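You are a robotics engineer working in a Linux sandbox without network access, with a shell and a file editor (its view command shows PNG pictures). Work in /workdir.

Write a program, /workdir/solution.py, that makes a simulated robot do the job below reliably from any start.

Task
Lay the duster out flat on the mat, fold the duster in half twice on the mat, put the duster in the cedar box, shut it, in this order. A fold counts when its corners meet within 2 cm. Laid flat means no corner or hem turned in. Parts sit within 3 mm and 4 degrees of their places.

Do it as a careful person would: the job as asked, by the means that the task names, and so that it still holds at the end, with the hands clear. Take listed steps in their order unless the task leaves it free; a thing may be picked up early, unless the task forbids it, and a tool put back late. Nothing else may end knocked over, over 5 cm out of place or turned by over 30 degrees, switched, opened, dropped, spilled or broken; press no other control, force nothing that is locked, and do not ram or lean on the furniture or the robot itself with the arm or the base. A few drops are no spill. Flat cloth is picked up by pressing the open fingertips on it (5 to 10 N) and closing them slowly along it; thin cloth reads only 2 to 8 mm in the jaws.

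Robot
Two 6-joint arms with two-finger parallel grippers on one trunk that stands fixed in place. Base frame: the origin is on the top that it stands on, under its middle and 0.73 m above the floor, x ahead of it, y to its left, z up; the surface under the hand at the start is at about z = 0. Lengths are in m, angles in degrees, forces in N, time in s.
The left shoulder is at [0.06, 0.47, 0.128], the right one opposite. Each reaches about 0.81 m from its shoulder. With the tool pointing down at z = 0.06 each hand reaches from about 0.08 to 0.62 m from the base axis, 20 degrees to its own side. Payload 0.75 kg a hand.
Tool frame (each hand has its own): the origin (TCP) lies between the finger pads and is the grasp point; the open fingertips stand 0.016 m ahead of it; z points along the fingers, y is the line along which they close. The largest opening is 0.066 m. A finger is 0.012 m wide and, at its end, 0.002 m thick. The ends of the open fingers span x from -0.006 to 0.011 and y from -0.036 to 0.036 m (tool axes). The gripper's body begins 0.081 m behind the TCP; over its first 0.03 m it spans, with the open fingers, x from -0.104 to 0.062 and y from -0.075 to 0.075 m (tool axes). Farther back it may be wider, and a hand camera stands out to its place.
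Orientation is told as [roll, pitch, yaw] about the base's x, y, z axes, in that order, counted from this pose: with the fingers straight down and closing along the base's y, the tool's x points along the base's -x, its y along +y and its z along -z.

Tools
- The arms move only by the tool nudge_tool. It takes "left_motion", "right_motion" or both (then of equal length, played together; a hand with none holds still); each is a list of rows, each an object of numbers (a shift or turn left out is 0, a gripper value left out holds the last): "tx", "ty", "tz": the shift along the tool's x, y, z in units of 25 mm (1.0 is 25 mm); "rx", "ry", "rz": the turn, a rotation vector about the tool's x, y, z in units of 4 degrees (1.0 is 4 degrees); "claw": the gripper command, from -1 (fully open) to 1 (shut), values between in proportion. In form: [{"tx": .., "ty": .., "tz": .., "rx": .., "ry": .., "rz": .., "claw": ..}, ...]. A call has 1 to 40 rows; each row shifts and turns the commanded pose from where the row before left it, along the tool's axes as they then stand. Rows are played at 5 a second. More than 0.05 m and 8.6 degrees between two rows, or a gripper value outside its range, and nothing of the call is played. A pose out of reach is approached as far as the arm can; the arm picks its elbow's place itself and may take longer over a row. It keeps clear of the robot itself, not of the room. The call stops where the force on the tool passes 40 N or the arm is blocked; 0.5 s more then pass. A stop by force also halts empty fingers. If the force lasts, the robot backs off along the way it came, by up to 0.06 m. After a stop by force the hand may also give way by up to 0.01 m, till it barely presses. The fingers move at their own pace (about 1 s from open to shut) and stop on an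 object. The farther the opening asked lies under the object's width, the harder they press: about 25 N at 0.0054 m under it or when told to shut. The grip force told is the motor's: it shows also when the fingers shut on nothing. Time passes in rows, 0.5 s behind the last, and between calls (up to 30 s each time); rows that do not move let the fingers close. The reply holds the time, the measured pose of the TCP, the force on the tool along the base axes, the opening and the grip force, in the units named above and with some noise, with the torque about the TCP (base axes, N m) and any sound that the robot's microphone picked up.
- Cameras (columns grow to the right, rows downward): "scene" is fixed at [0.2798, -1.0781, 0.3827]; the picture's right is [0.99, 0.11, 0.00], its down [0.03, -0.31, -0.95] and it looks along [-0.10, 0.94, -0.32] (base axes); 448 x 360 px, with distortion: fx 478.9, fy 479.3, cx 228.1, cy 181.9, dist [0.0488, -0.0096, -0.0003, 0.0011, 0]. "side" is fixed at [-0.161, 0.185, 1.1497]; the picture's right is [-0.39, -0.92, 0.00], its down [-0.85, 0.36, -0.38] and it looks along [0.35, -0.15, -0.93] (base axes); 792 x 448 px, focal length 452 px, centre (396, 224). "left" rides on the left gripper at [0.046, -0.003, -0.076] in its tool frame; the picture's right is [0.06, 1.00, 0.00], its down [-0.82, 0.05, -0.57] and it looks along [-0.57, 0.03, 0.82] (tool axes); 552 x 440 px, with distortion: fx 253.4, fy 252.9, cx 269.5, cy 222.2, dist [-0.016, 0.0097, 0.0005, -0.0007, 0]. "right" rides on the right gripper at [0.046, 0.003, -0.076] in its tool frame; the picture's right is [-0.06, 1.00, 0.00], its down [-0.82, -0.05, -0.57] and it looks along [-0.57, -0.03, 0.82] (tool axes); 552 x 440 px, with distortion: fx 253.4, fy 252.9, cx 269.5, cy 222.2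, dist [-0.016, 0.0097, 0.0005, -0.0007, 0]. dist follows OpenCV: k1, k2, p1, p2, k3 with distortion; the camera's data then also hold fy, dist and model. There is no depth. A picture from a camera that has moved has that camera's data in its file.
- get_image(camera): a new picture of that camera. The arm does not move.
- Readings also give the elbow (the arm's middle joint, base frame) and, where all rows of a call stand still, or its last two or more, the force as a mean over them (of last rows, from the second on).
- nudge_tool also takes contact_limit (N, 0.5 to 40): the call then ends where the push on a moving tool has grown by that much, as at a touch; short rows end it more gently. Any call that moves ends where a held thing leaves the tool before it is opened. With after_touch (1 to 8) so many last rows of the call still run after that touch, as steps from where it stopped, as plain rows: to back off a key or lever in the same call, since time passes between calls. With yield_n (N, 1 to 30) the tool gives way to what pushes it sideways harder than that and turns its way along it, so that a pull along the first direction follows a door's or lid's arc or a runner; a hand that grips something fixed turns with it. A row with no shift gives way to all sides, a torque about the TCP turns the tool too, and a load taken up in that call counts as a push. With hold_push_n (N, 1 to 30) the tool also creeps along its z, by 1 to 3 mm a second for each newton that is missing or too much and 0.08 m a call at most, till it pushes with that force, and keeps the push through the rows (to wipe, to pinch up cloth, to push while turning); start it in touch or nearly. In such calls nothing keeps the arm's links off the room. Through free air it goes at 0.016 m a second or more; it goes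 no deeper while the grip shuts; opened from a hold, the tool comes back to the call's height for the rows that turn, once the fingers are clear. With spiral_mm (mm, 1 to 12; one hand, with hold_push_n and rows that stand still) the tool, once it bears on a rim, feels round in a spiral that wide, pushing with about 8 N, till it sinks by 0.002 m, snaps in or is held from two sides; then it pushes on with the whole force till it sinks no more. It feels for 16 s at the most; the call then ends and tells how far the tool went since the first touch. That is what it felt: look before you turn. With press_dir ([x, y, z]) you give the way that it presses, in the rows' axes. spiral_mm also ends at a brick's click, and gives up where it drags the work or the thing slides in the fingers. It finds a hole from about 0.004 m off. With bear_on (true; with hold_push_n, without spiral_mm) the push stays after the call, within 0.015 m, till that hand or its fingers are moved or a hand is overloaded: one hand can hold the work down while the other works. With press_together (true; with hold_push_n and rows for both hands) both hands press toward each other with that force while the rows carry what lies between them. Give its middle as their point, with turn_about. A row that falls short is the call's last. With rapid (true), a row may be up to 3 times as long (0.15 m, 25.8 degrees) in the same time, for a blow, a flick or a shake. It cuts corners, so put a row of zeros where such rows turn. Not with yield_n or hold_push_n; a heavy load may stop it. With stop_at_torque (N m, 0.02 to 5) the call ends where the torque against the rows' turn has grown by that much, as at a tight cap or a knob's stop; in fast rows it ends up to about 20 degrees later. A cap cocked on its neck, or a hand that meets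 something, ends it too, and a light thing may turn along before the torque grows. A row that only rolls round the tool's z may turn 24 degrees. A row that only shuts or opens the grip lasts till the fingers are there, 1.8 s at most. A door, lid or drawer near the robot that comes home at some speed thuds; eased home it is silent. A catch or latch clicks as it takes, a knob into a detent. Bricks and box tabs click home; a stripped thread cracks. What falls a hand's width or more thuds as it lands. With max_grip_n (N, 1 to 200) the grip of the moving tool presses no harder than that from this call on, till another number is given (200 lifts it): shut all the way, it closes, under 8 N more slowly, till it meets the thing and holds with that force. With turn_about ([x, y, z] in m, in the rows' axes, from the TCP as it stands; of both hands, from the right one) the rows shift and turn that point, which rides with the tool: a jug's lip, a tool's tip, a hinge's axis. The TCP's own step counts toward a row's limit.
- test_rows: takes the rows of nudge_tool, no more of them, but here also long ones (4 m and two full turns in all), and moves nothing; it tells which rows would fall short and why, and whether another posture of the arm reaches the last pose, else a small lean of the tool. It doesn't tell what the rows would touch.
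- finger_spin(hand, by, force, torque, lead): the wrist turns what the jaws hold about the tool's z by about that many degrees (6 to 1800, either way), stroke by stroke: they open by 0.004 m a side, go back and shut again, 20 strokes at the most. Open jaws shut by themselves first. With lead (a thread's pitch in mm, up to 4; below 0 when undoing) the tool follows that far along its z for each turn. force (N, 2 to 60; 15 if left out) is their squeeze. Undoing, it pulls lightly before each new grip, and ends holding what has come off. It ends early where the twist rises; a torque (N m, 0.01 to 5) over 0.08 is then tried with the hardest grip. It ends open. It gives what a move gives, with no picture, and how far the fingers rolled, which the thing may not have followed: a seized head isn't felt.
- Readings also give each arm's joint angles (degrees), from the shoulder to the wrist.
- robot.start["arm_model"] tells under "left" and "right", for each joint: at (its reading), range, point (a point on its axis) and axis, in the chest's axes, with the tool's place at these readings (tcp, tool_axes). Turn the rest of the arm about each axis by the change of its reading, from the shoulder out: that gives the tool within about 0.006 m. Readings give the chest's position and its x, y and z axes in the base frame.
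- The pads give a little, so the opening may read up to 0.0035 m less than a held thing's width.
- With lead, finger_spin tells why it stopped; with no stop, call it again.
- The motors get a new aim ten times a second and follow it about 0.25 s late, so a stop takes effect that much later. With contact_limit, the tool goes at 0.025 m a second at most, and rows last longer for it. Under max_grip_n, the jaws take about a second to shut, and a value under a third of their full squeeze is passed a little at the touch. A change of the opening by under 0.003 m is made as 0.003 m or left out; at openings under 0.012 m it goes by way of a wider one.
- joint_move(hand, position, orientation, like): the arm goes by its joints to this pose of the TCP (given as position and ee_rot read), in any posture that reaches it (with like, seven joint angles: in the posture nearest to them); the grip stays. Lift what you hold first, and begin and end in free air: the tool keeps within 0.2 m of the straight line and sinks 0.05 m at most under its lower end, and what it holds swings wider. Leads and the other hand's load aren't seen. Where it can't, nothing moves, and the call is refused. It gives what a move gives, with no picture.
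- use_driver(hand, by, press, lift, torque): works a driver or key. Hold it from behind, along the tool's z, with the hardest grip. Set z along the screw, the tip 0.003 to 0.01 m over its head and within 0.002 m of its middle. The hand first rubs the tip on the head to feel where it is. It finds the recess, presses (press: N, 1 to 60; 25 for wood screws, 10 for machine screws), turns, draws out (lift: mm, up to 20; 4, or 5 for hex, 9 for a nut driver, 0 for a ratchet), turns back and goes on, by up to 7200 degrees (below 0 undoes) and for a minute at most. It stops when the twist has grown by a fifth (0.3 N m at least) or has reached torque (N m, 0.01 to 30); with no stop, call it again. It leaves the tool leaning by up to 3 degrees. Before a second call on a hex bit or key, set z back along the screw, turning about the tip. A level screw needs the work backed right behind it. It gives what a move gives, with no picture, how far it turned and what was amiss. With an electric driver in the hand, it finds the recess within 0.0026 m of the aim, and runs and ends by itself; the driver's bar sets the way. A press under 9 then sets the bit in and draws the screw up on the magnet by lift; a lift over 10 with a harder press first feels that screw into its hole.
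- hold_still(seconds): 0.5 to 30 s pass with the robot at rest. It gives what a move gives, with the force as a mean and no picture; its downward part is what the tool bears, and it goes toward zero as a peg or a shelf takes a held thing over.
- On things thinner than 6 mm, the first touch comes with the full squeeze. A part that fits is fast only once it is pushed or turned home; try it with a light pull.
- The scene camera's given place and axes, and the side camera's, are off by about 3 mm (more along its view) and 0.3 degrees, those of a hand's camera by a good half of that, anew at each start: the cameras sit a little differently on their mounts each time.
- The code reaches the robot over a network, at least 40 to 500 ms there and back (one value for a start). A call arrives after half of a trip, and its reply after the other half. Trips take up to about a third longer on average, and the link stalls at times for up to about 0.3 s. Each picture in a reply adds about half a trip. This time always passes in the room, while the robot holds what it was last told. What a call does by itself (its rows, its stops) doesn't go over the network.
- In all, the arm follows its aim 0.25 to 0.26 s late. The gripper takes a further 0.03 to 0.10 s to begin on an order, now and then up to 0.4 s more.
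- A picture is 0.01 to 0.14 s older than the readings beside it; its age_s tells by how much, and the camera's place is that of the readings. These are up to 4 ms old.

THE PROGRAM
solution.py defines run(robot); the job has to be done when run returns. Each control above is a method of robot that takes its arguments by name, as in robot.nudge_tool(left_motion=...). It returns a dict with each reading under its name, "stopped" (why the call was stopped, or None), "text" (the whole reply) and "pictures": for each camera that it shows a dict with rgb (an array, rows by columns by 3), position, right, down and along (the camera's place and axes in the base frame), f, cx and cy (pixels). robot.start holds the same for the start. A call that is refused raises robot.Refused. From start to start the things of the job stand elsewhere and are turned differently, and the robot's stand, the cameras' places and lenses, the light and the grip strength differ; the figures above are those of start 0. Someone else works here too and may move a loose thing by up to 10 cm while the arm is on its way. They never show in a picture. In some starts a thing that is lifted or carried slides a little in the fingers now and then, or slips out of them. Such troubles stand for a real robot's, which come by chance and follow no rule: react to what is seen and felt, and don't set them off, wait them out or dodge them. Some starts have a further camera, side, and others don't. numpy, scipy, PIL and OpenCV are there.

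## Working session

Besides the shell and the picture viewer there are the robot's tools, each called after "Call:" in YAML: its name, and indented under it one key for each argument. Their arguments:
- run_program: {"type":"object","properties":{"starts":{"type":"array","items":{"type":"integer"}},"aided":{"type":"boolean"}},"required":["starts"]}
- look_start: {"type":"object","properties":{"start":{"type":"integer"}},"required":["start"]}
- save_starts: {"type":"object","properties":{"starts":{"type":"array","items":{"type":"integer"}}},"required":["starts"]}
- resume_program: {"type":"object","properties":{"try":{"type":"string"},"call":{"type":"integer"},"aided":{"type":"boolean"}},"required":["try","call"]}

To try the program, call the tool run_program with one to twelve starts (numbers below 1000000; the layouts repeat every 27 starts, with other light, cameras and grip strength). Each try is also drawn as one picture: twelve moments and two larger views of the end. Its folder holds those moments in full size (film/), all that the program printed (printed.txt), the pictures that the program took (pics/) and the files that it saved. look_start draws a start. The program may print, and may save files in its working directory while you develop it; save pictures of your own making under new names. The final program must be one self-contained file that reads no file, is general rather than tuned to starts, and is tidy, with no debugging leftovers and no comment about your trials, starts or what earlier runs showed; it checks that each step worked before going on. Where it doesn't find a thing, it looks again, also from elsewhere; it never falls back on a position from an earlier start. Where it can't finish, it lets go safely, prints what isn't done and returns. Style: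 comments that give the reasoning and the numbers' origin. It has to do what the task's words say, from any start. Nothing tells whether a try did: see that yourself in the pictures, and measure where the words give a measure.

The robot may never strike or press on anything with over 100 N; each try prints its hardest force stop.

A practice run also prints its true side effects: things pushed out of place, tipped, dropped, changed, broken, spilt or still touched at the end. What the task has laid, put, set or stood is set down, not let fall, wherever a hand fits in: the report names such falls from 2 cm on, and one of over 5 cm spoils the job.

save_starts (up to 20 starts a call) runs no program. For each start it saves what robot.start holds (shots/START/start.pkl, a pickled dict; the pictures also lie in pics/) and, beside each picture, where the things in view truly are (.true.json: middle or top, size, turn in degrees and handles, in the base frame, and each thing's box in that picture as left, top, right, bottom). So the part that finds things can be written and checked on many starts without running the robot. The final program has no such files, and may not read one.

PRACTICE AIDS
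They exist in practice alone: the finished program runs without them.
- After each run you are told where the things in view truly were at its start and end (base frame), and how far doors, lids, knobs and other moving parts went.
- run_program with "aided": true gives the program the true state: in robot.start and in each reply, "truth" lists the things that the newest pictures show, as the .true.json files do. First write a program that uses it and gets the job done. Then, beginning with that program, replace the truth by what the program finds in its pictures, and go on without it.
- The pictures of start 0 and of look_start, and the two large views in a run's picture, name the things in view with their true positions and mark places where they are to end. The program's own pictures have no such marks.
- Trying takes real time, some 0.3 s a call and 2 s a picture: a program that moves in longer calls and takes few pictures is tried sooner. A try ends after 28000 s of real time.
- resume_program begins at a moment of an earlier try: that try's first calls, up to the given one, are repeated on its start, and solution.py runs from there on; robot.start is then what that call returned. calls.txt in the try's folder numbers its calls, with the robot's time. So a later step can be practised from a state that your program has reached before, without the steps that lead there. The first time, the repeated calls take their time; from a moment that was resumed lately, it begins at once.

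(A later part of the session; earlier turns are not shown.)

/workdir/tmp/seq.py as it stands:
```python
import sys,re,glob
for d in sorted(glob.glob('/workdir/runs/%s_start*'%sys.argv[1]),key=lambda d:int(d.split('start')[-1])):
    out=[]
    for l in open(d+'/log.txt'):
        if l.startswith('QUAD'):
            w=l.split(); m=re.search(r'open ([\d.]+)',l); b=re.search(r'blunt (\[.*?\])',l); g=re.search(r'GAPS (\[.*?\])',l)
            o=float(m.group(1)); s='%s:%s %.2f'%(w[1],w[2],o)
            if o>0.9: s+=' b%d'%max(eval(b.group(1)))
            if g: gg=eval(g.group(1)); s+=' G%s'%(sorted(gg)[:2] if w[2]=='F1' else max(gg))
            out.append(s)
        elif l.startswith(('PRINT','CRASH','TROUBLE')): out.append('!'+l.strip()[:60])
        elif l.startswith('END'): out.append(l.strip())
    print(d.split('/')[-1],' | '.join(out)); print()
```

```bash
cd /workdir && cat src/58_scout.py; cat devh.py; cat exp.py
```

```text
# ---------------------------------------------------------------- looking about

# Fingertip poses (x, y, z, yaw, lean).  The first list scans the bench in front of the robot; the
# others count from the mat's middle and differ in every joint, so that each offset shows.
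SCAN = [(0.24, -0.22, 0.24, 20, -25), (0.32, -0.08, 0.2, 45, -10), (0.38, -0.32, 0.24, 20, -20),
        (0.2, -0.3, 0.24, 80, 0)]
SIGHTS = {"right": [(0.04, -0.03, 0.2, 110, -10), (0.11, 0.01, 0.08, 60, 10), (0.04, -0.07, 0.1, -20, 0),
                    (0.04, -0.17, 0.16, 50, 20), (0.1, -0.05, 0.15, 0, -15), (0.06, 0.0, 0.14, 80, 0)],
          "left": [(0.14, 0.33, 0.24, -90, -10), (0.02, 0.31, 0.2, -80, 15), (0.06, 0.15, 0.12, -140, 0),
                   (0.04, 0.13, 0.08, -70, 15), (0.06, 0.15, 0.13, 0, -10), (0.1, 0.13, 0.15, -45, 0),
                   (0.08, 0.18, 0.16, -100, 10)]}
ENOUGH_SIGHTS = 5


def side_of(arm):
    return np.sign(arm.shoulder[1])


def resting_pose(arm):
    """High up, clear of the mat and of the other arm."""
    return tip_pose(vec(0.27, 0.27 * side_of(arm), 0.2), attitude(-50 * side_of(arm)))


class Scout:
    """Moves the hands' cameras about to find the mat, the box, its lid and the duster."""

    def __init__(self, rig):
        self.rig = rig
        self.calibration = Calibration(rig)
        self.views = [arm.view for arm in rig.arms]

    def on_mat(self, x, y):
        return (self.calibration.mat @ vec(x, y, 0, 1))[:2]

    def from_mat(self, places):
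        return (places - self.calibration.mat[:2, 3]) @ self.calibration.mat[:2, :2]

    def wooden(self, places):
        """The side of the bench beyond the mat's left edge, where the box has its place."""
        return self.from_mat(places)[..., 1] > MAT_SIZE / 2 + 0.008

    def look_from(self, arm, pose):
        """A picture from this pose, with the other hand out of the way; None if it cannot get there."""
        rig, other = self.rig, self.rig.other(arm)
        if not arm.reaches(pose):
            return None
        goals = {arm: pose}
        if side_of(other) * other.tip[1] < 0.22:
            goals[other] = resting_pose(other)
            if not rig.allows(rig.route(goals)):
                rig.travel({other: goals.pop(other)})
        if not rig.allows(rig.route(goals)):
            return None
        rig.travel(goals)
        self.views.append(rig.look(arm))
        return arm.view

    def rest(self):
        """Draws the hands back, first the one that is in the other's way."""
        for arm in sorted(self.rig.arms, key=lambda arm: -side_of(arm) * arm.tip[1]):
            if norm(arm.tip - tip_of(resting_pose(arm))) > 0.03:
                self.rig.travel({arm: resting_pose(arm)})

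    def calibrate(self):
        def sight(arm, place, z, yaw, lean):
            view = self.look_from(arm, tip_pose(vec(place, z), attitude(yaw, lean)))
            return view is not None and self.calibration.add(view)

        if not any(sight(self.rig.right, vec(x, y), *rest) for x, y, *rest in SCAN):
            raise Trouble("the mat is not in sight")
        for arm in (self.rig.right, self.rig.left):
            for x, y, *rest in SIGHTS[arm.name]:
                if self.calibration.count(arm) < ENOUGH_SIGHTS:
                    sight(arm, self.calibration.mat[:2, 3] + (x, y), *rest)
            if self.calibration.count(arm) < 3:
                raise Trouble(f"the {arm.name} hand's camera does not make out the mat")
        self.balance_colours()

    def balance_colours(self):
        """The mat is grey, and so tells each camera's colour cast."""
        points = np.pad(Chart(self.on_mat(0, 0), 0.36, 0.01).places, ((0, 0), (0, 0), (0, 1)))
        for view in self.views:
            view.pose = view.arm.camera_pose(view.angles, view.told)
        for arm in self.rig.arms:
            colours = [sample(view.rgb, view.project(points))[sight_quality(points, view, view.pose, view.tool) > 0]
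                       for view in self.views if view.arm is arm]
            arm.grey = np.median(np.vstack(colours), axis=0) + 3

    def likely_places(self, vivid):
        """Where the pictures so far show most of the duster's colour, or of the wood's; then the rest."""
        chart = Chart((0.25, 0), 1.5, 0.01)
        points = np.dstack([chart.places, np.full(chart.places.shape[:2], 0.02)])
        left = (np.abs(chart.places[..., 0] - 0.24) < 0.24) & (np.abs(chart.places[..., 1]) < 0.6)
        for _ in range(8):
            seen = hits = 0
            for view in self.views:
                orange, bright = hues(view)
                shown = sight_quality(points, view, view.pose, view.tool) > 0
                seen = seen + shown
                hits = hits + shown * (chart.draw(view, (orange > ORANGE) & (bright == vivid), 0.02) > 0.5)
            promise = blur(hits / np.maximum(seen, 1) + 0.05 * (seen == 0), 5)
            place = chart.places[np.unravel_index(np.argmax(np.where(left, promise, -1)), left.shape)]
            left &= np.linalg.norm(chart.places - place, axis=2) > 0.1
            yield place

    def look_down(self, arm, place, height):
        """A picture from straight over a place, with the fingers leaning out of the way."""
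        for turn in (90, 60, 30):
            pose = tip_pose(UP * height, attitude(-turn * side_of(arm), -25))
            camera = pose @ inverse(arm.view.tool) @ arm.view.pose
            view = self.look_from(arm, shifted(pose, vec(place - camera[:2, 3], 0)))
            if view is not None:
                return view
        return None

    def find(self, name, seen_in, guesses):
        """What seen_in makes of a picture from straight over the thing."""
        for place in itertools.chain(guesses, self.likely_places(vivid=False)):
            for _ in range(3):
                view = self.look_down(self.rig.left, place, 0.17)
                found = view and seen_in(view)
                if not found:
                    break
                if norm(found[0] - place) < 0.025:
                    return found
                place = found[0]
        raise Trouble(f"the {name} is not in sight")

    def view_of(self, wanted):
        """A picture that shows as much of these points as one can, as steeply as it can."""
        wanted = wanted[::max(1, len(wanted) // 300)]
        middle = wanted.mean(0)[:2]
        arm = self.rig.left if self.from_mat(middle)[1] > 0.17 else self.rig.right
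        mount, now, options = inverse(arm.view.tool) @ arm.view.pose, arm.pose, []
        shifts = (-0.12, -0.06, 0, 0.06, 0.12)
        for yaw, lean, x, y, z in itertools.product((0, 45, 90), (-28, -10, 10), shifts, shifts, (0.17, 0.23, 0.3)):
            pose = tip_pose(vec(middle + (x, y), z), attitude(-yaw * side_of(arm), lean))
            quality = sight_quality(wanted, arm.view, pose @ mount, pose)
            effort = 0.1 * norm(pose[:3, 3] - now[:3, 3]) + 0.03 * norm(rotvec_of(pose[:3, :3].T @ now[:3, :3]))
            options.append(((quality > 0).mean() + 0.5 * quality.mean() - effort, pose))
        options = (pose for _, pose in sorted(options, key=lambda option: -option[0]) if arm.reaches(pose))
        for pose in itertools.islice(options, 12):
            view = self.look_from(arm, pose)
            if view is not None:
                return view
        return None

    def inspect(self, quad):
        """The quad once more, with each corner seen from straight above: a curled one hides at a slant."""
        outline = quad.outline
        for corner in quad.corners:
            near = np.linalg.norm(outline.chart.places - corner, axis=2) < 0.02
            view = self.view_of(outline.points[near]) if outline.quality[near].mean() < 0.96 else None
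            if view is not None:
                outline.add(view)
        if outline.mask is None:
            raise Trouble("the duster has gone from its place")
        return Quad(outline.close())

    def duster(self, guess=None, radius=0.19, height=0.003):
        """The duster's whole outline, traced at this height."""
        for place in itertools.chain([] if guess is None else [guess], self.likely_places(vivid=True)):
            outline = Outline(place, height, self.wooden)
            wanted = outline.points[np.linalg.norm(outline.chart.places - place, axis=2) < radius]
            for _ in range(5):
                view = self.view_of(wanted)
                if view is not None:
                    outline.add(view)
                if view is None or outline.mask is None:
                    break
                wanted = outline.unseen()
                if len(wanted) == 0:
                    break
            if outline.mask is not None:
                return outline.close()
        raise Trouble("the duster is not in sight")
import os, pickle, builtins, time, traceback
np.set_printoptions(precision=4,suppress=True,linewidth=200,legacy='1.25')
LOG=open('log.txt','a',buffering=1)
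def log(*a): builtins.print(*a,file=LOG)
def print(*a): builtins.print(*a); log('PRINT',*a)
START=int(os.getcwd().split('start')[-1].split('_')[0])
mm=lambda x: np.round(np.asarray(x,float)*1000).astype(int).tolist()
class Spy:
    """wraps the robot: logs every call and keeps pictures"""
    def __init__(s,robot): s.r=robot; s.start=robot.start; s.Refused=robot.Refused; s.n=0; s.calls=0; s.truth={t['name']:t for t in robot.start.get('truth',[])}; s.last=robot.start; s.job=None; s.tag=''; s.outs=0; s.kind='start'; s.tests=0
    def __getattr__(s,name):
        def call(**kw):
            r=getattr(s.r,name)(**kw); s.calls+=1
            for t in r.get('truth',[]): s.truth[t['name']]=t
            if name=='get_image':
                s.n+=1; pic=dict(r['pictures'][kw['camera']]); pic['rgb']=cv2.imencode('.png',pic['rgb'])[1]; j=s.job
                pickle.dump(dict(cam=kw['camera'],pic=pic,read={k:v for k,v in s.last.items() if k not in('pictures','truth')},truth=dict(s.truth),tag=s.tag,model=s.start['arm_model'],
                    errors={a.name:a.errors for a in j.rig.arms} if j else None,grey={a.name:a.grey for a in j.rig.arms} if j else None,mat=j.scout.calibration.mat if j else None),open('look%03d.pkl'%s.n,'wb'))
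                log(' #%d look %d %s'%(s.calls,s.n,kw['camera']),s.tag)
            elif name=='test_rows':
                s.tests+=1
                if 'short' in r['text']: log(' #%d test'%s.calls,r['text'][:260].replace('\n',' | '))
            elif 'left_position' in r:
                s.last=r
                for h in('left','right'):
                    if h+'_motion' in kw or kw.get('hand')==h:
                        log(' #%d t%.1f'%(s.calls,r['t']),h[0],len(kw.get(h+'_motion',[])),r[h+'_position'],r[h+'_ee_rot'],'F',r.get(h+'_mean force',r[h+'_ft_force']),'w',r[h+'_width'],r[h+'_finger_force'],{k:v for k,v in kw.items() if 'motion' not in k} or '',('STOP '+r['stopped'][:110]) if r['stopped'] else '',[l[:150] for l in r['text'].split('\n') if 'short' in l or 'sound' in l or 'heard' in l] or '')
            return r
        return call
    def mine(s,P):
        m=s.job.scout.calibration.mat
        return (np.asarray(P,float)-[0.158,-0.131,0])@(spin('z',wrap(bearing(m[:3,0]),90))).T+m[:3,3]
    def corners(s): return s.mine(s.truth['duster']['own_corners']) if 'duster' in s.truth else None
    def now(s): return 't%.0f #%d'%(s.last.get('t',0),s.calls)
SPY=None
def patch(owner,name):
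    def deco(f):
        old=getattr(owner,name); setattr(owner,name,lambda *a,**k: f(old,*a,**k)); return f
    return deco
@patch(Outline,'add')
def _(old,o,view): o.__dict__.setdefault('looks',[]).append(SPY.n); return old(o,view)
@patch(Quad,'__init__')
def _(old,q,o):
    old(q,o); SPY.outs+=1; c=SPY.corners(); d=SPY.truth.get('duster',{})
    tr=''
    if c is not None: tr='true sides %s diag %s open %s top %s'%(mm([norm((c[i]-c[(i+1)%4])[:2]) for i in range(4)]),mm([norm((c[0]-c[2])[:2]),norm((c[1]-c[3])[:2])]),d['lies_open'],d['top_z'])+' z%s'%mm([c[np.linalg.norm(c[:,:2]-k,axis=1).argmin(),2] for k in q.corners])+(' GAPS %s %s'%(gaps(),mm(c)) if SPY.kind in('F1','F2','box') else '')
    log('QUAD',SPY.outs,SPY.kind,SPY.now(),'open %.2f'%o.openness,'mid',mm(q.middle),'sides',mm(q.sides),'diag',mm(q.diagonals),'blunt',mm(q.blunt),'tip',[int(o.angles(0.01)[(i+np.arange(-8,9))%len(o.rim)].min()) for i in np.linalg.norm(o.rim[:,None]-q.corners,axis=2).argmin(0)],'stray',mm(q.stray),tr)
    pickle.dump(dict(rim=o.rim,truth=c,tag=SPY.kind,looks=list(o.looks),open=o.openness,height=o.height,quad=q.corners,duster=d,call=SPY.calls),open('out%03d.pkl'%SPY.outs,'wb'))
def mark(pts):
    if not SPY.outs: return
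    f='out%03d.pkl'%SPY.outs; o=pickle.load(open(f,'rb')); o['marks']=pts; pickle.dump(o,open(f,'wb'))
@patch(Job,'next_move')
def _(old,job,q,*a):
    o=q.outline; log('HEMS',[(round(d,1),int(norm(o.rim[a]-o.rim[b])*1000),int(bearing(o.rim[b]-o.rim[a]))) for d,a,b in o.hems()[:4]])
    if job.is_laid(q): log('UP',[q.stands_up(i) for i in range(4)])
    m=old(job,q,*a)
    if m: SPY.kind=m[0]
    return m
_ff=first_feasible
def first_feasible(rig,makers,wooden=None):
    t0=time.process_time(); n=[0]; k=SPY.tests
    def count():
        for m in makers: n[0]+=1; yield m
    p=_ff(rig,count(),wooden); log('PLAN',type(p).__name__,'tried',n[0],'tests',SPY.tests-k,'cpu %.1f'%(time.process_time()-t0),mm(p.end) if isinstance(p,Lay) else '')
    if hasattr(p,'grips'): mark([g.spot for g in p.grips.values()])
    return p
@patch(Lay,'carry')
def _(old,p,rig,*a):
    ok=old(p,rig,*a); log('ACT',SPY.kind,ok,mm([a.width*10 for a in p.grips]),SPY.now())
    if not ok: SPY.kind+='-x'
    return ok
@patch(Lay,'take')
def _(old,p,rig,*a):
    ok=old(p,rig,*a)
    if not ok: log('ACT',SPY.kind,'missed',mm([a.width*10 for a in p.grips]),SPY.now()); SPY.kind+='-m'
    return ok
@patch(Job,'make_move')
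def _(old,job,*a):
    try: return old(job,*a)
    except Trouble as t: log('TROUBLE',t,SPY.now()); SPY.kind+='-t'; raise
@patch(Wipe,'carry')
def _(old,p,rig): old(p,rig); log('ACT',SPY.kind,SPY.now())
@patch(Job,'fold')
def _(old,job,q,folds,*a): SPY.kind='F1' if folds is first_folds else 'F2'; log('STEP',SPY.kind,SPY.now()); return old(job,q,folds,*a)
@patch(Job,'stow')
def _(old,job,q): SPY.kind='box'; log('STEP stow',SPY.now()); return old(job,q)
@patch(Job,'shut')
def _(old,job): log('STEP shut',SPY.now()); return old(job)
@patch(Stow,'take')
def _(old,p,rig):
    mark([tip_of(p.nip[1])[:2]]); ok=old(p,rig); shot('left','bite'); log('ACT bite',ok,rig.left.width,mm(rig.left.tip),gaps() if SPY.corners() is not None else '',SPY.now()); return ok
@patch(Shut,'take')
def _(old,p,rig):
    h=old(p,rig); log('ACT knob',h is not None,p.arm.width,SPY.now()); return h
@patch(Scout,'find')
def _(old,s,name,*a):
    f=old(s,name,*a); t=SPY.truth.get('cedar '+name); log('FOUND',name,np.round(f[0]*1000,1),np.round(f[1:],4),(np.round(SPY.mine(t['centre'])*1000,1),t['yaw'],t['tilt']) if t else '',SPY.now()); return f
@patch(Scout,'calibrate')
def _(old,s):
    old(s); c=s.calibration; log('CAL',[c.count(a) for a in s.rig.arms],mm(c.mat[:2,3]),round(bearing(c.mat[:3,0]),1),[a.grey for a in s.rig.arms],SPY.now())
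    pickle.dump(({a.name:a.errors for a in s.rig.arms},c.mat,SPY.start['arm_model'],{a.name:a.grey for a in s.rig.arms}),open('/workdir/tmp/cal%d.pkl'%START,'wb'))
@patch(Job,'__init__')
def _(old,job,robot): old(job,robot); SPY.job=job
def TP(x,y,z,yaw,lean=0): return tip_pose(vec(x,y,z),attitude(yaw,lean))
def rejob(boot='cal'):
    errors,mat,model,*grey=pickle.load(open('/workdir/tmp/%s%d.pkl'%(boot,START),'rb'))
    st=dict(SPY.start)
    if 'left_position' not in st: st.update(SPY.hold_still(seconds=0.5))
    st['arm_model']=model; SPY.start=st; SPY.last=st; job=Job(SPY); job.scout.calibration.mat=mat
    for a in job.rig.arms: a.errors=errors[a.name]; a.grey=grey[0][a.name] if grey else None; a.view.pose=a.camera_pose(a.view.angles,a.view.told); a.view.tool=a.pose
    return job
def shot(cam='scene',tag=''):
    SPY.tag=tag; SPY.get_image(camera=cam); SPY.tag=''
_run=run
def main(): _run(SPY)
def run(robot):
    global SPY
    SPY=Spy(robot)
    try: main()
    except Exception: log('CRASH',traceback.format_exc())
    log('END',SPY.now())
_pinch=pinch
def pinch(rig,grips,bite):
    fold=SPY.kind=='F1'; c0=SPY.corners()
    ok=_pinch(rig,grips,bite)
    if fold and c0 is not None:
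        SPY.tag='pinched'; rig.look(rig.right); SPY.tag=''
        c=SPY.corners(); o=np.argsort(c0[:,0]+0.1*c0[:,1])
        log('PINCHED',[(mm((a.tip-vec(g.spot,0))*10),round(np.degrees(np.arcsin(a.pose[2,1])),1)) for a,g in grips.items()],[(a.width,SPY.last[a.name+'_finger_force']) for a in grips],'spots',mm([g.spot for g in grips.values()]),'corners',mm(c0[o,:2]),'moved',mm((c-c0)[o,:2]))
    return ok
@patch(Rig,'follow')
def _(old,rig,stages,**k):
    r=old(rig,stages,**k)
    if SPY.kind=='F1' and holding(rig.arms) and SPY.corners() is not None:
        shot(tag='held'); c=SPY.corners(); log('HELD',mm([a.tip for a in rig.arms]),[a.width for a in rig.arms],mm(c))
    return r

def gaps():
    c=SPY.corners(); return c is not None and mm([norm(c[i]-c[j]) for i,j in ((0,1),(1,2),(2,3),(3,0),(0,2),(1,3))])

def pairs():
    c=SPY.corners(); return mm(c) if c is not None else None
@patch(TurnOver,'take')
def _(old,p,rig):
    ok=old(p,rig); shot('right','scooped'); log('ACT scoop',ok,[a.width for a in rig.arms],'tips',mm([a.tip for a in rig.arms]),'plan',mm([p.starts[a] for a in rig.arms]),pairs(),SPY.now()); return ok
_cs=corner_shift
def corner_shift(view,planned,out):
    r=_cs(view,planned,out); log('ACT shift',None if r is None else mm(r),'target',mm(planned),'tip',mm(SPY.job.rig.right.tip),pairs()); return r
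@patch(TurnOver,'carry')
def _(old,p,rig):
    ok=old(p,rig); log('ACT turned',ok,SPY.now()); return ok
_mv=Rig.move
def _move(rig,ways,speed=0.18,*a,**k):
    r=_mv(rig,ways,speed,*a,**k)
    if SPY.kind=='F2' and speed==0.0351 and LEGS: shot('right','leg'); log('LEG',mm(rig.left.tip),mm(rig.right.tip),pairs())
    return r
Rig.move=_move; LEGS=True
@patch(Iron,'carry')
def _(old,p,rig): old(p,rig); log('ACT',SPY.kind,SPY.now())

_scoop=scoop
def scoop(rig,arm,*a):
    ok=_scoop(rig,arm,*a)
    if SPY.kind=='box': log('ACT nip',ok,arm.width)
    return ok
_shut_beak=shut_beak
def shut_beak(rig,arm):
    if SPY.kind=='F2': shot('right','leg'); log('LEG',mm(rig.left.tip),mm(rig.right.tip),pairs())
    return _shut_beak(rig,arm)
@patch(Rig,'settle')
def _(old,rig,goals,within=0.0015,tries=3):
    r=old(rig,goals,within,tries)
    if SPY.kind=='F2' and within==0.002 and len(goals)==2: shot('right','ramp'); log('LEG ramp',mm(rig.left.tip),mm(rig.right.tip),pairs())
    return r
class Enough(Exception): pass
@patch(Job,'next_move')
def _(old,job,q,h):
    if job.rig.time>360 and not job.is_laid(q): raise Enough
    return old(job,q,h)
@patch(Job,'lay_out')
def _(old,job):
    if job.rig.time>200: raise Enough
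    return old(job)
@patch(Job,'fold')
def _(old,job,q,folds,*a):
    if job.rig.time>400 and folds is first_folds: raise Enough
    return old(job,q,folds,*a)
@patch(Quad,'stagger')
def _(old,q):
    s=old(q); log('ACT stagger',mm(s)); return s
```

```bash
cd /workdir && cat tmp/clr.py; sed -n 1,30p src/55_box.py; cat offrig.py 2>/dev/null || cat tmp/offrig.py; cat tmp/f2y.py; cat tmp/ev.py
```

```text
import sys,re,glob,ast,numpy as np
for run in sys.argv[1:]:
  for d in sorted(glob.glob('/workdir/runs/%s_start*'%run),key=lambda d:int(d.split('start')[-1])):
    kind=None; f1=f2=None
    for l in open(d+'/log.txt'):
        if l.startswith('STEP'): kind=l.split()[1]
        if l.startswith('QUAD'):
            w=l.split(); mid=eval(re.search(r'mid (\[.*?\])',l).group(1))
            if w[2]=='F1': f1=mid
            if w[2] in('F2','box'): f2=mid
            if w[2]=='F2': print(d.split('/')[-1],'F1',f1,'F2',f2,'gap',max(eval(re.search(r'GAPS (\[.*?\])',l).group(1))) if 'GAPS' in l else '')
        if l.startswith('FOUND box'): box=l.split(']')[0][9:]
        if kind=='stow' and l.startswith('ACT shift') and 'None' not in l:
            s,t,tip=[np.array(eval(x)) for x in re.findall(r'\[[-\d, ]+\]',l)[:3]]
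            e=t+0.54*(tip[:2]-t)+0.46*s
            print('      edge',e.round(),'shift',s,'box',box)
# ---------------------------------------------------------------- seeing the box and its lid

# Measured on the parts.  Heights count from the bench; box and lid stand on a board 11 mm thick.
BOX_OUTER, BOX_INNER = 0.194, 0.180
BOX_FLOOR, BOX_RIM = 0.017, 0.059
LID_ON_BOARD, LID_ON_BOX = 0.022, 0.064     # the height of the lid's upper face
KNOB_HEIGHT, KNOB_WIDTH = 0.018, 0.0255


def log_colours(view, darkest=0.3):
    """Log of red, green and blue; NaN where the black fingers are in the way."""
    brightest = view.rgb.max(2)
    black = grow(shrink(brightest < darkest * np.percentile(brightest, 80), 4), 7)
    return np.where(black[..., None], np.nan, np.log(view.rgb + 6)).astype(np.float32)


def colours_at(view, colours, places, height):
    return sample(colours, view.project(np.dstack([places, np.full(places.shape[:2], height)])))


def contrast(inner, outer):
    """How unlike two log colours are; hue counts more than brightness, which shadows change."""
    step = inner - outer
    return np.sqrt(step.mean(-1) ** 2 + 9 * (step[..., 0] - step[..., 1]) ** 2)


def edge_offsets(view, colours, places, normals, height, reach, strength_of=contrast, probes=(-0.001, 0.001)):
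    """How far along each normal the strongest edge lies (NaN if none does), and which are in view."""
    offsets = np.arange(-reach, reach + 1e-6, 0.00025)
    strength = strength_of(*(colours_at(view, colours, places[:, None] + normals[:, None] * (offsets[:, None] + by),
from off import *
np.set_printoptions(legacy='1.25')
mm=lambda x: np.round(np.asarray(x,float)*1000).astype(int).tolist()
class Fake:
    class Refused(Exception): pass
    def __init__(s,n): s.start=pickle.load(open('/workdir/shots/19/start.pkl','rb')); s.start['arm_model']=pickle.load(open('/workdir/tmp/cal%d.pkl'%n,'rb'))[2]
    def get_image(s,camera): return s.start
    def test_rows(s,**k): return dict(text='')
def fakejob(n=19):
    job=Job(Fake(n)); errors,mat,model,grey=pickle.load(open('/workdir/tmp/cal%d.pkl'%n,'rb')); job.scout.calibration.mat=mat
    for a in job.rig.arms:
        a.errors=errors[a.name]; a.command_angles=a.angles=a.solve(resting_pose(a)); a.command=a.read_pose=a.chain(a.angles)[0]
    return job
def synth(job,poly):
    poly=np.array(poly,float); o=Outline(poly.mean(0),0.003,job.scout.wooden); m=np.zeros(o.orange.shape,np.uint8)
    cv2.fillPoly(m,[np.round((poly-o.chart.origin)/o.CELL)[:,::-1].astype(np.int32)],1); o.mask=m>0; o.looks=[]; return o.close()
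def rect(c,a,b,t=0): return [c+spin('z',t)[:2,:2]@vec(x*a/2,y*b/2) for x,y in((-1,-1),(1,-1),(1,1),(-1,1))]
def desc(p):
    if p is None: return 'NONE'
    return str([(a.name[0],mm(g.spot),round(wrap(bearing(g.R[:,1])-90)),round(np.degrees(np.arccos(min(1,-g.R[2,2]))))) for a,g in p.grips.items()])+' '+str(mm(getattr(p,'start',0)))+str(mm(getattr(p,'end',0)))
def why(job,makers,most=8):
    rig=job.rig
    for make in itertools.islice(makers,most):
        try: p=make(); st=p.stages(rig)
        except Trouble as t: print('  trouble',t); continue
        bad=[(i,a.name[0],mm(tip_of(T))) for i,s in enumerate(st) for a,T in s.items() if not a.reaches(T,1.0)]
        pair={a:a.aim for a in rig.arms}; g=[]
        for s in st: pair={**pair,**s}; g.append(hands_gap(*pair.values()))
        print(' ',desc(p),'clear',clears(st,job.scout.wooden),'unreach',bad,'gaps',mm(g))
import sys; sys.path.insert(0,'/workdir')
from offrig import *
for n in (77,94,87,80):
    job=fakejob(n); rig=job.rig
    q=Quad(synth(job,rect(job.place+vec(-0.008,0),0.272,0.272)))
    import inspect
    print('start',n,'place',mm(job.place))
    for dy in (0,-0.01,-0.02,-0.03):
        p=first_feasible(rig,first_folds(rig,q,job.place+vec(0,dy)),job.scout.wooden)
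        el=min(np.degrees(rig.left.solve(s[rig.left],margin=0)[2]) for s in p.up+p.down)
        lean=max(np.degrees(np.arccos(-s[rig.left][2,2])) for s in p.up+p.down)
        print('  F1 dy',dy,desc(p),'elbow %.0f lean %.0f'%(el,lean))
    for x,y,t in itertools.product((0.218,),(-0.11,-0.125,-0.14,-0.15),(0,)):
        s=Quad(synth(job,rect(vec(x,y),0.274,0.137,t)))
        p=first_feasible(rig,second_folds(rig,s,job.place),job.scout.wooden)
        if p is None: print('  F2',x,y,'NONE'); continue
        st=p.stages(rig); A=np.degrees([rig.left.solve(s[rig.left],margin=0) for s in st if rig.left in s]); 
        room=np.minimum(A-np.degrees(rig.left.limits[:,0]),np.degrees(rig.left.limits[:,1])-A).min(0)
        print('  F2',x,y,desc(p),'elbow min %.0f'%A[:,2].min(),'room',room.round())
from ds import *
C=pickle.load(open('/workdir/tmp/cases.pkl','rb'))
class O: pass
def quad(c):
    o=O(); o.rim=c['rim']; o.height=c['height']; return Quad(o)
def views(c): return [view_of_look(c['dir']+'/look%03d.pkl'%k) for k in c['looks']]
if __name__=='__main__':
  for c in C:
    if c['tag']!='F1' or not 0.45<c['open']<0.6: continue
    q=quad(c); t=c['truth']; o=np.argsort(t[:,0]); s=[]
    for pr in (o[:2],o[2:]):
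        a,b=t[pr[np.argsort(t[pr,2])]]; s.append('%2d %s'%(norm(a-b)*1000,mm(b-a)))
    print('%-12s'%c['name'],'near %-18s far %-18s'%tuple(s),'sides',mm(q.sides),'blunt',mm(q.blunt),'stray',mm(q.stray),q.is_folded(STRIP),len(c['looks']))
```

```bash
cd /workdir && python3 tmp/seq.py 107 | cut -c1-400; python3 tmp/clr.py 107 103 | cut -c1-250; cat build.py
```

```text
107_start74 1:start 0.34 | 2:corner 0.45 | 3:ends 0.62 | 4:hem 0.99 b6 | 5:hem 1.02 b18 | 6:iron 1.03 b10 | 7:flip 0.87 | !CRASH Traceback (most recent call last): | END t366 #184

107_start77 1:start 0.37 | 2:corner 0.44 | 3:ends 0.46 | 4:hem 1.00 b12 | 5:iron 1.01 b7 | 6:iron 1.02 b8 | !PRINT 216 s: done and checked: lay the duster out flat. | 7:F1 0.52 G[6, 15] | !PRINT 257 s: done and checked: fold it once. | 8:F2 0.26 G13 | !PRINT 321 s: done and checked: fold it again. | 9:box 0.26 G14 | !PRINT 406 s: starting over, as a hand was stopped on its way | !CRASH Traceback (

107_start78 1:start 0.31 | 2:corner 0.48 | 3:ends 0.56 | 4:hem 1.01 b7 | 5:hem 1.02 b9 | 6:iron 1.02 b10 | 7:flip 0.83 | 8:hem 0.18 | !PRINT 387 s: starting over, as the box is not in sight. | !CRASH Traceback (most recent call last): | END t387 #234

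107_start79 1:start 0.33 | 2:corner 0.39 | 3:ends 0.49 | 4:hem 0.51 | 5:hem-m 0.53 | 6:ends 0.49 | 7:hem 0.64 | !CRASH Traceback (most recent call last): | END t405 #210

107_start80 1:start 0.36 | 2:corner 0.54 | 3:ends 0.53 | 4:hem-m 0.52 | 5:hem 0.76 | 6:hem 1.03 b16 | 7:iron 1.03 b9 | 8:slide 1.02 b6 | 9:slide 1.04 b3 | 10:slide 1.04 b4 | !PRINT 378 s: done and checked: lay the duster out flat. | 11:F1 0.52 G[4, 5] | !PRINT 422 s: done and checked: fold it once. | 12:F2 0.26 G35 | !PRINT 487 s: starting over, as the fold's corners do not mee | !CRASH Traceback 

107_start81 1:start 0.37 | 2:corner 0.42 | 3:ends 0.52 | 4:hem 0.49 | 5:hem 0.43 | 6:hem-m 0.46 | 7:hem-m 0.46 | !CRASH Traceback (most recent call last): | END t376 #189

107_start83 1:start 0.38 | 2:corner 0.39 | 3:ends 0.52 | 4:hem 0.98 b10 | 5:iron 0.98 b15 | 6:iron 1.00 b14 | 7:flip 0.87 | 8:hem 1.04 b6 | 9:slide 1.04 b8 | 10:slide 1.04 b5 | !PRINT 346 s: done and checked: lay the duster out flat. | 11:F1 0.52 G[17, 29] | !PRINT 391 s: starting over, as the fold's corners do not mee | !CRASH Traceback (most recent call last): | END t391 #244

107_start86 1:start 0.29 | 2:corner 0.41 | 3:ends 0.51 | 4:hem 0.88 | 5:ends 0.54 | !CRASH Traceback (most recent call last): | END t417 #233

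107_start87 1:start 0.37 | 2:corner 0.54 | 3:ends 0.59 | 4:hem 1.04 b4 | 5:hem 1.04 b4 | !PRINT 179 s: done and checked: lay the duster out flat. | 6:F1 0.53 G[5, 6] | !PRINT 222 s: done and checked: fold it once. | 7:F2 0.26 G30 | !PRINT 280 s: starting over, as the fold's corners do not mee | !CRASH Traceback (most recent call last): | END t280 #181

107_start88 1:start 0.32 | 2:corner 0.51 | 3:ends 0.60 | 4:hem 0.60 | 5:ends 0.49 | 6:hem 0.44 | 7:hem-m 0.46 | !CRASH Traceback (most recent call last): | END t367 #180

107_start90 1:start 0.35 | 2:corner 0.35 | 3:ends 0.45 | 4:hem 0.71 | 5:ends 0.47 | 6:hem 0.95 b10 | 7:hem 0.94 b5 | 8:hem 0.94 b22 | !CRASH Traceback (most recent call last): | END t412 #227

107_start94 1:start 0.30 | 2:corner 0.46 | 3:ends 0.63 | 4:hem 1.00 b6 | 5:hem 1.01 b11 | 6:iron 1.00 b11 | 7:flip 0.82 | 8:hem 1.03 b5 | 9:hem 1.03 b6 | !PRINT 313 s: done and checked: lay the duster out flat. | 10:F1 0.52 G[3, 9] | !PRINT 357 s: done and checked: fold it once. | 11:F2 0.27 G12 | !PRINT 431 s: done and checked: fold it again. | 12:box 0.26 G12 | 13:box 0.27 G23 | !PRINT 525 s: st

107_start77 F1 [218, -108] F2 [180, -99] gap 13
      edge [183. -32.] shift [12 12] box  [289.6 203.1
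      edge [198. -17.] shift [11  8] box  [294.8 203.3
107_start80 F1 [203, -113] F2 [159, -116] gap 35
107_start87 F1 [213, -108] F2 [177, -85] gap 30
107_start94 F1 [215, -121] F2 [160, -106] gap 12
      edge [147. -50.] shift [-11 -10] box  [292.9 199. 
103_start84 F1 [212, -103] F2 [174, -85] gap 23
103_start85 F1 [218, -113] F2 [169, -104] gap 28
103_start85 F1 [218, -113] F2 [169, -103] gap 28
103_start86 F1 [217, -111] F2 [177, -106] gap 15
103_start87 F1 [215, -107] F2 [167, -87] gap 19
103_start88 F1 [212, -113] F2 [169, -112] gap 11
103_start90 F1 [217, -113] F2 [168, -103] gap 18
103_start91 F1 [204, -110] F2 [160, -105] gap 10
103_start92 F1 [202, -112] F2 [160, -97] gap 24
103_start92 F1 [202, -112] F2 [160, -97] gap 24
103_start93 F1 [212, -113] F2 [162, -98] gap 15
103_start94 F1 [217, -123] F2 [158, -116] gap 11
103_start95 F1 [218, -112] F2 [175, -100] gap 14
import sys,glob
def lib(upto='99'): return '\n\n'.join(open(f).read() for f in sorted(glob.glob('/workdir/src/[0-9]*.py')) if f.split('/')[-1][:2]<=upto)
if __name__=='__main__':
    s=lib(sys.argv[1] if len(sys.argv)>1 else '99')
    for f in sys.argv[2:]: s+='\n\n'+open(f).read()
    open('/workdir/solution.py','w').write(s); compile(s,'solution.py','exec')
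```

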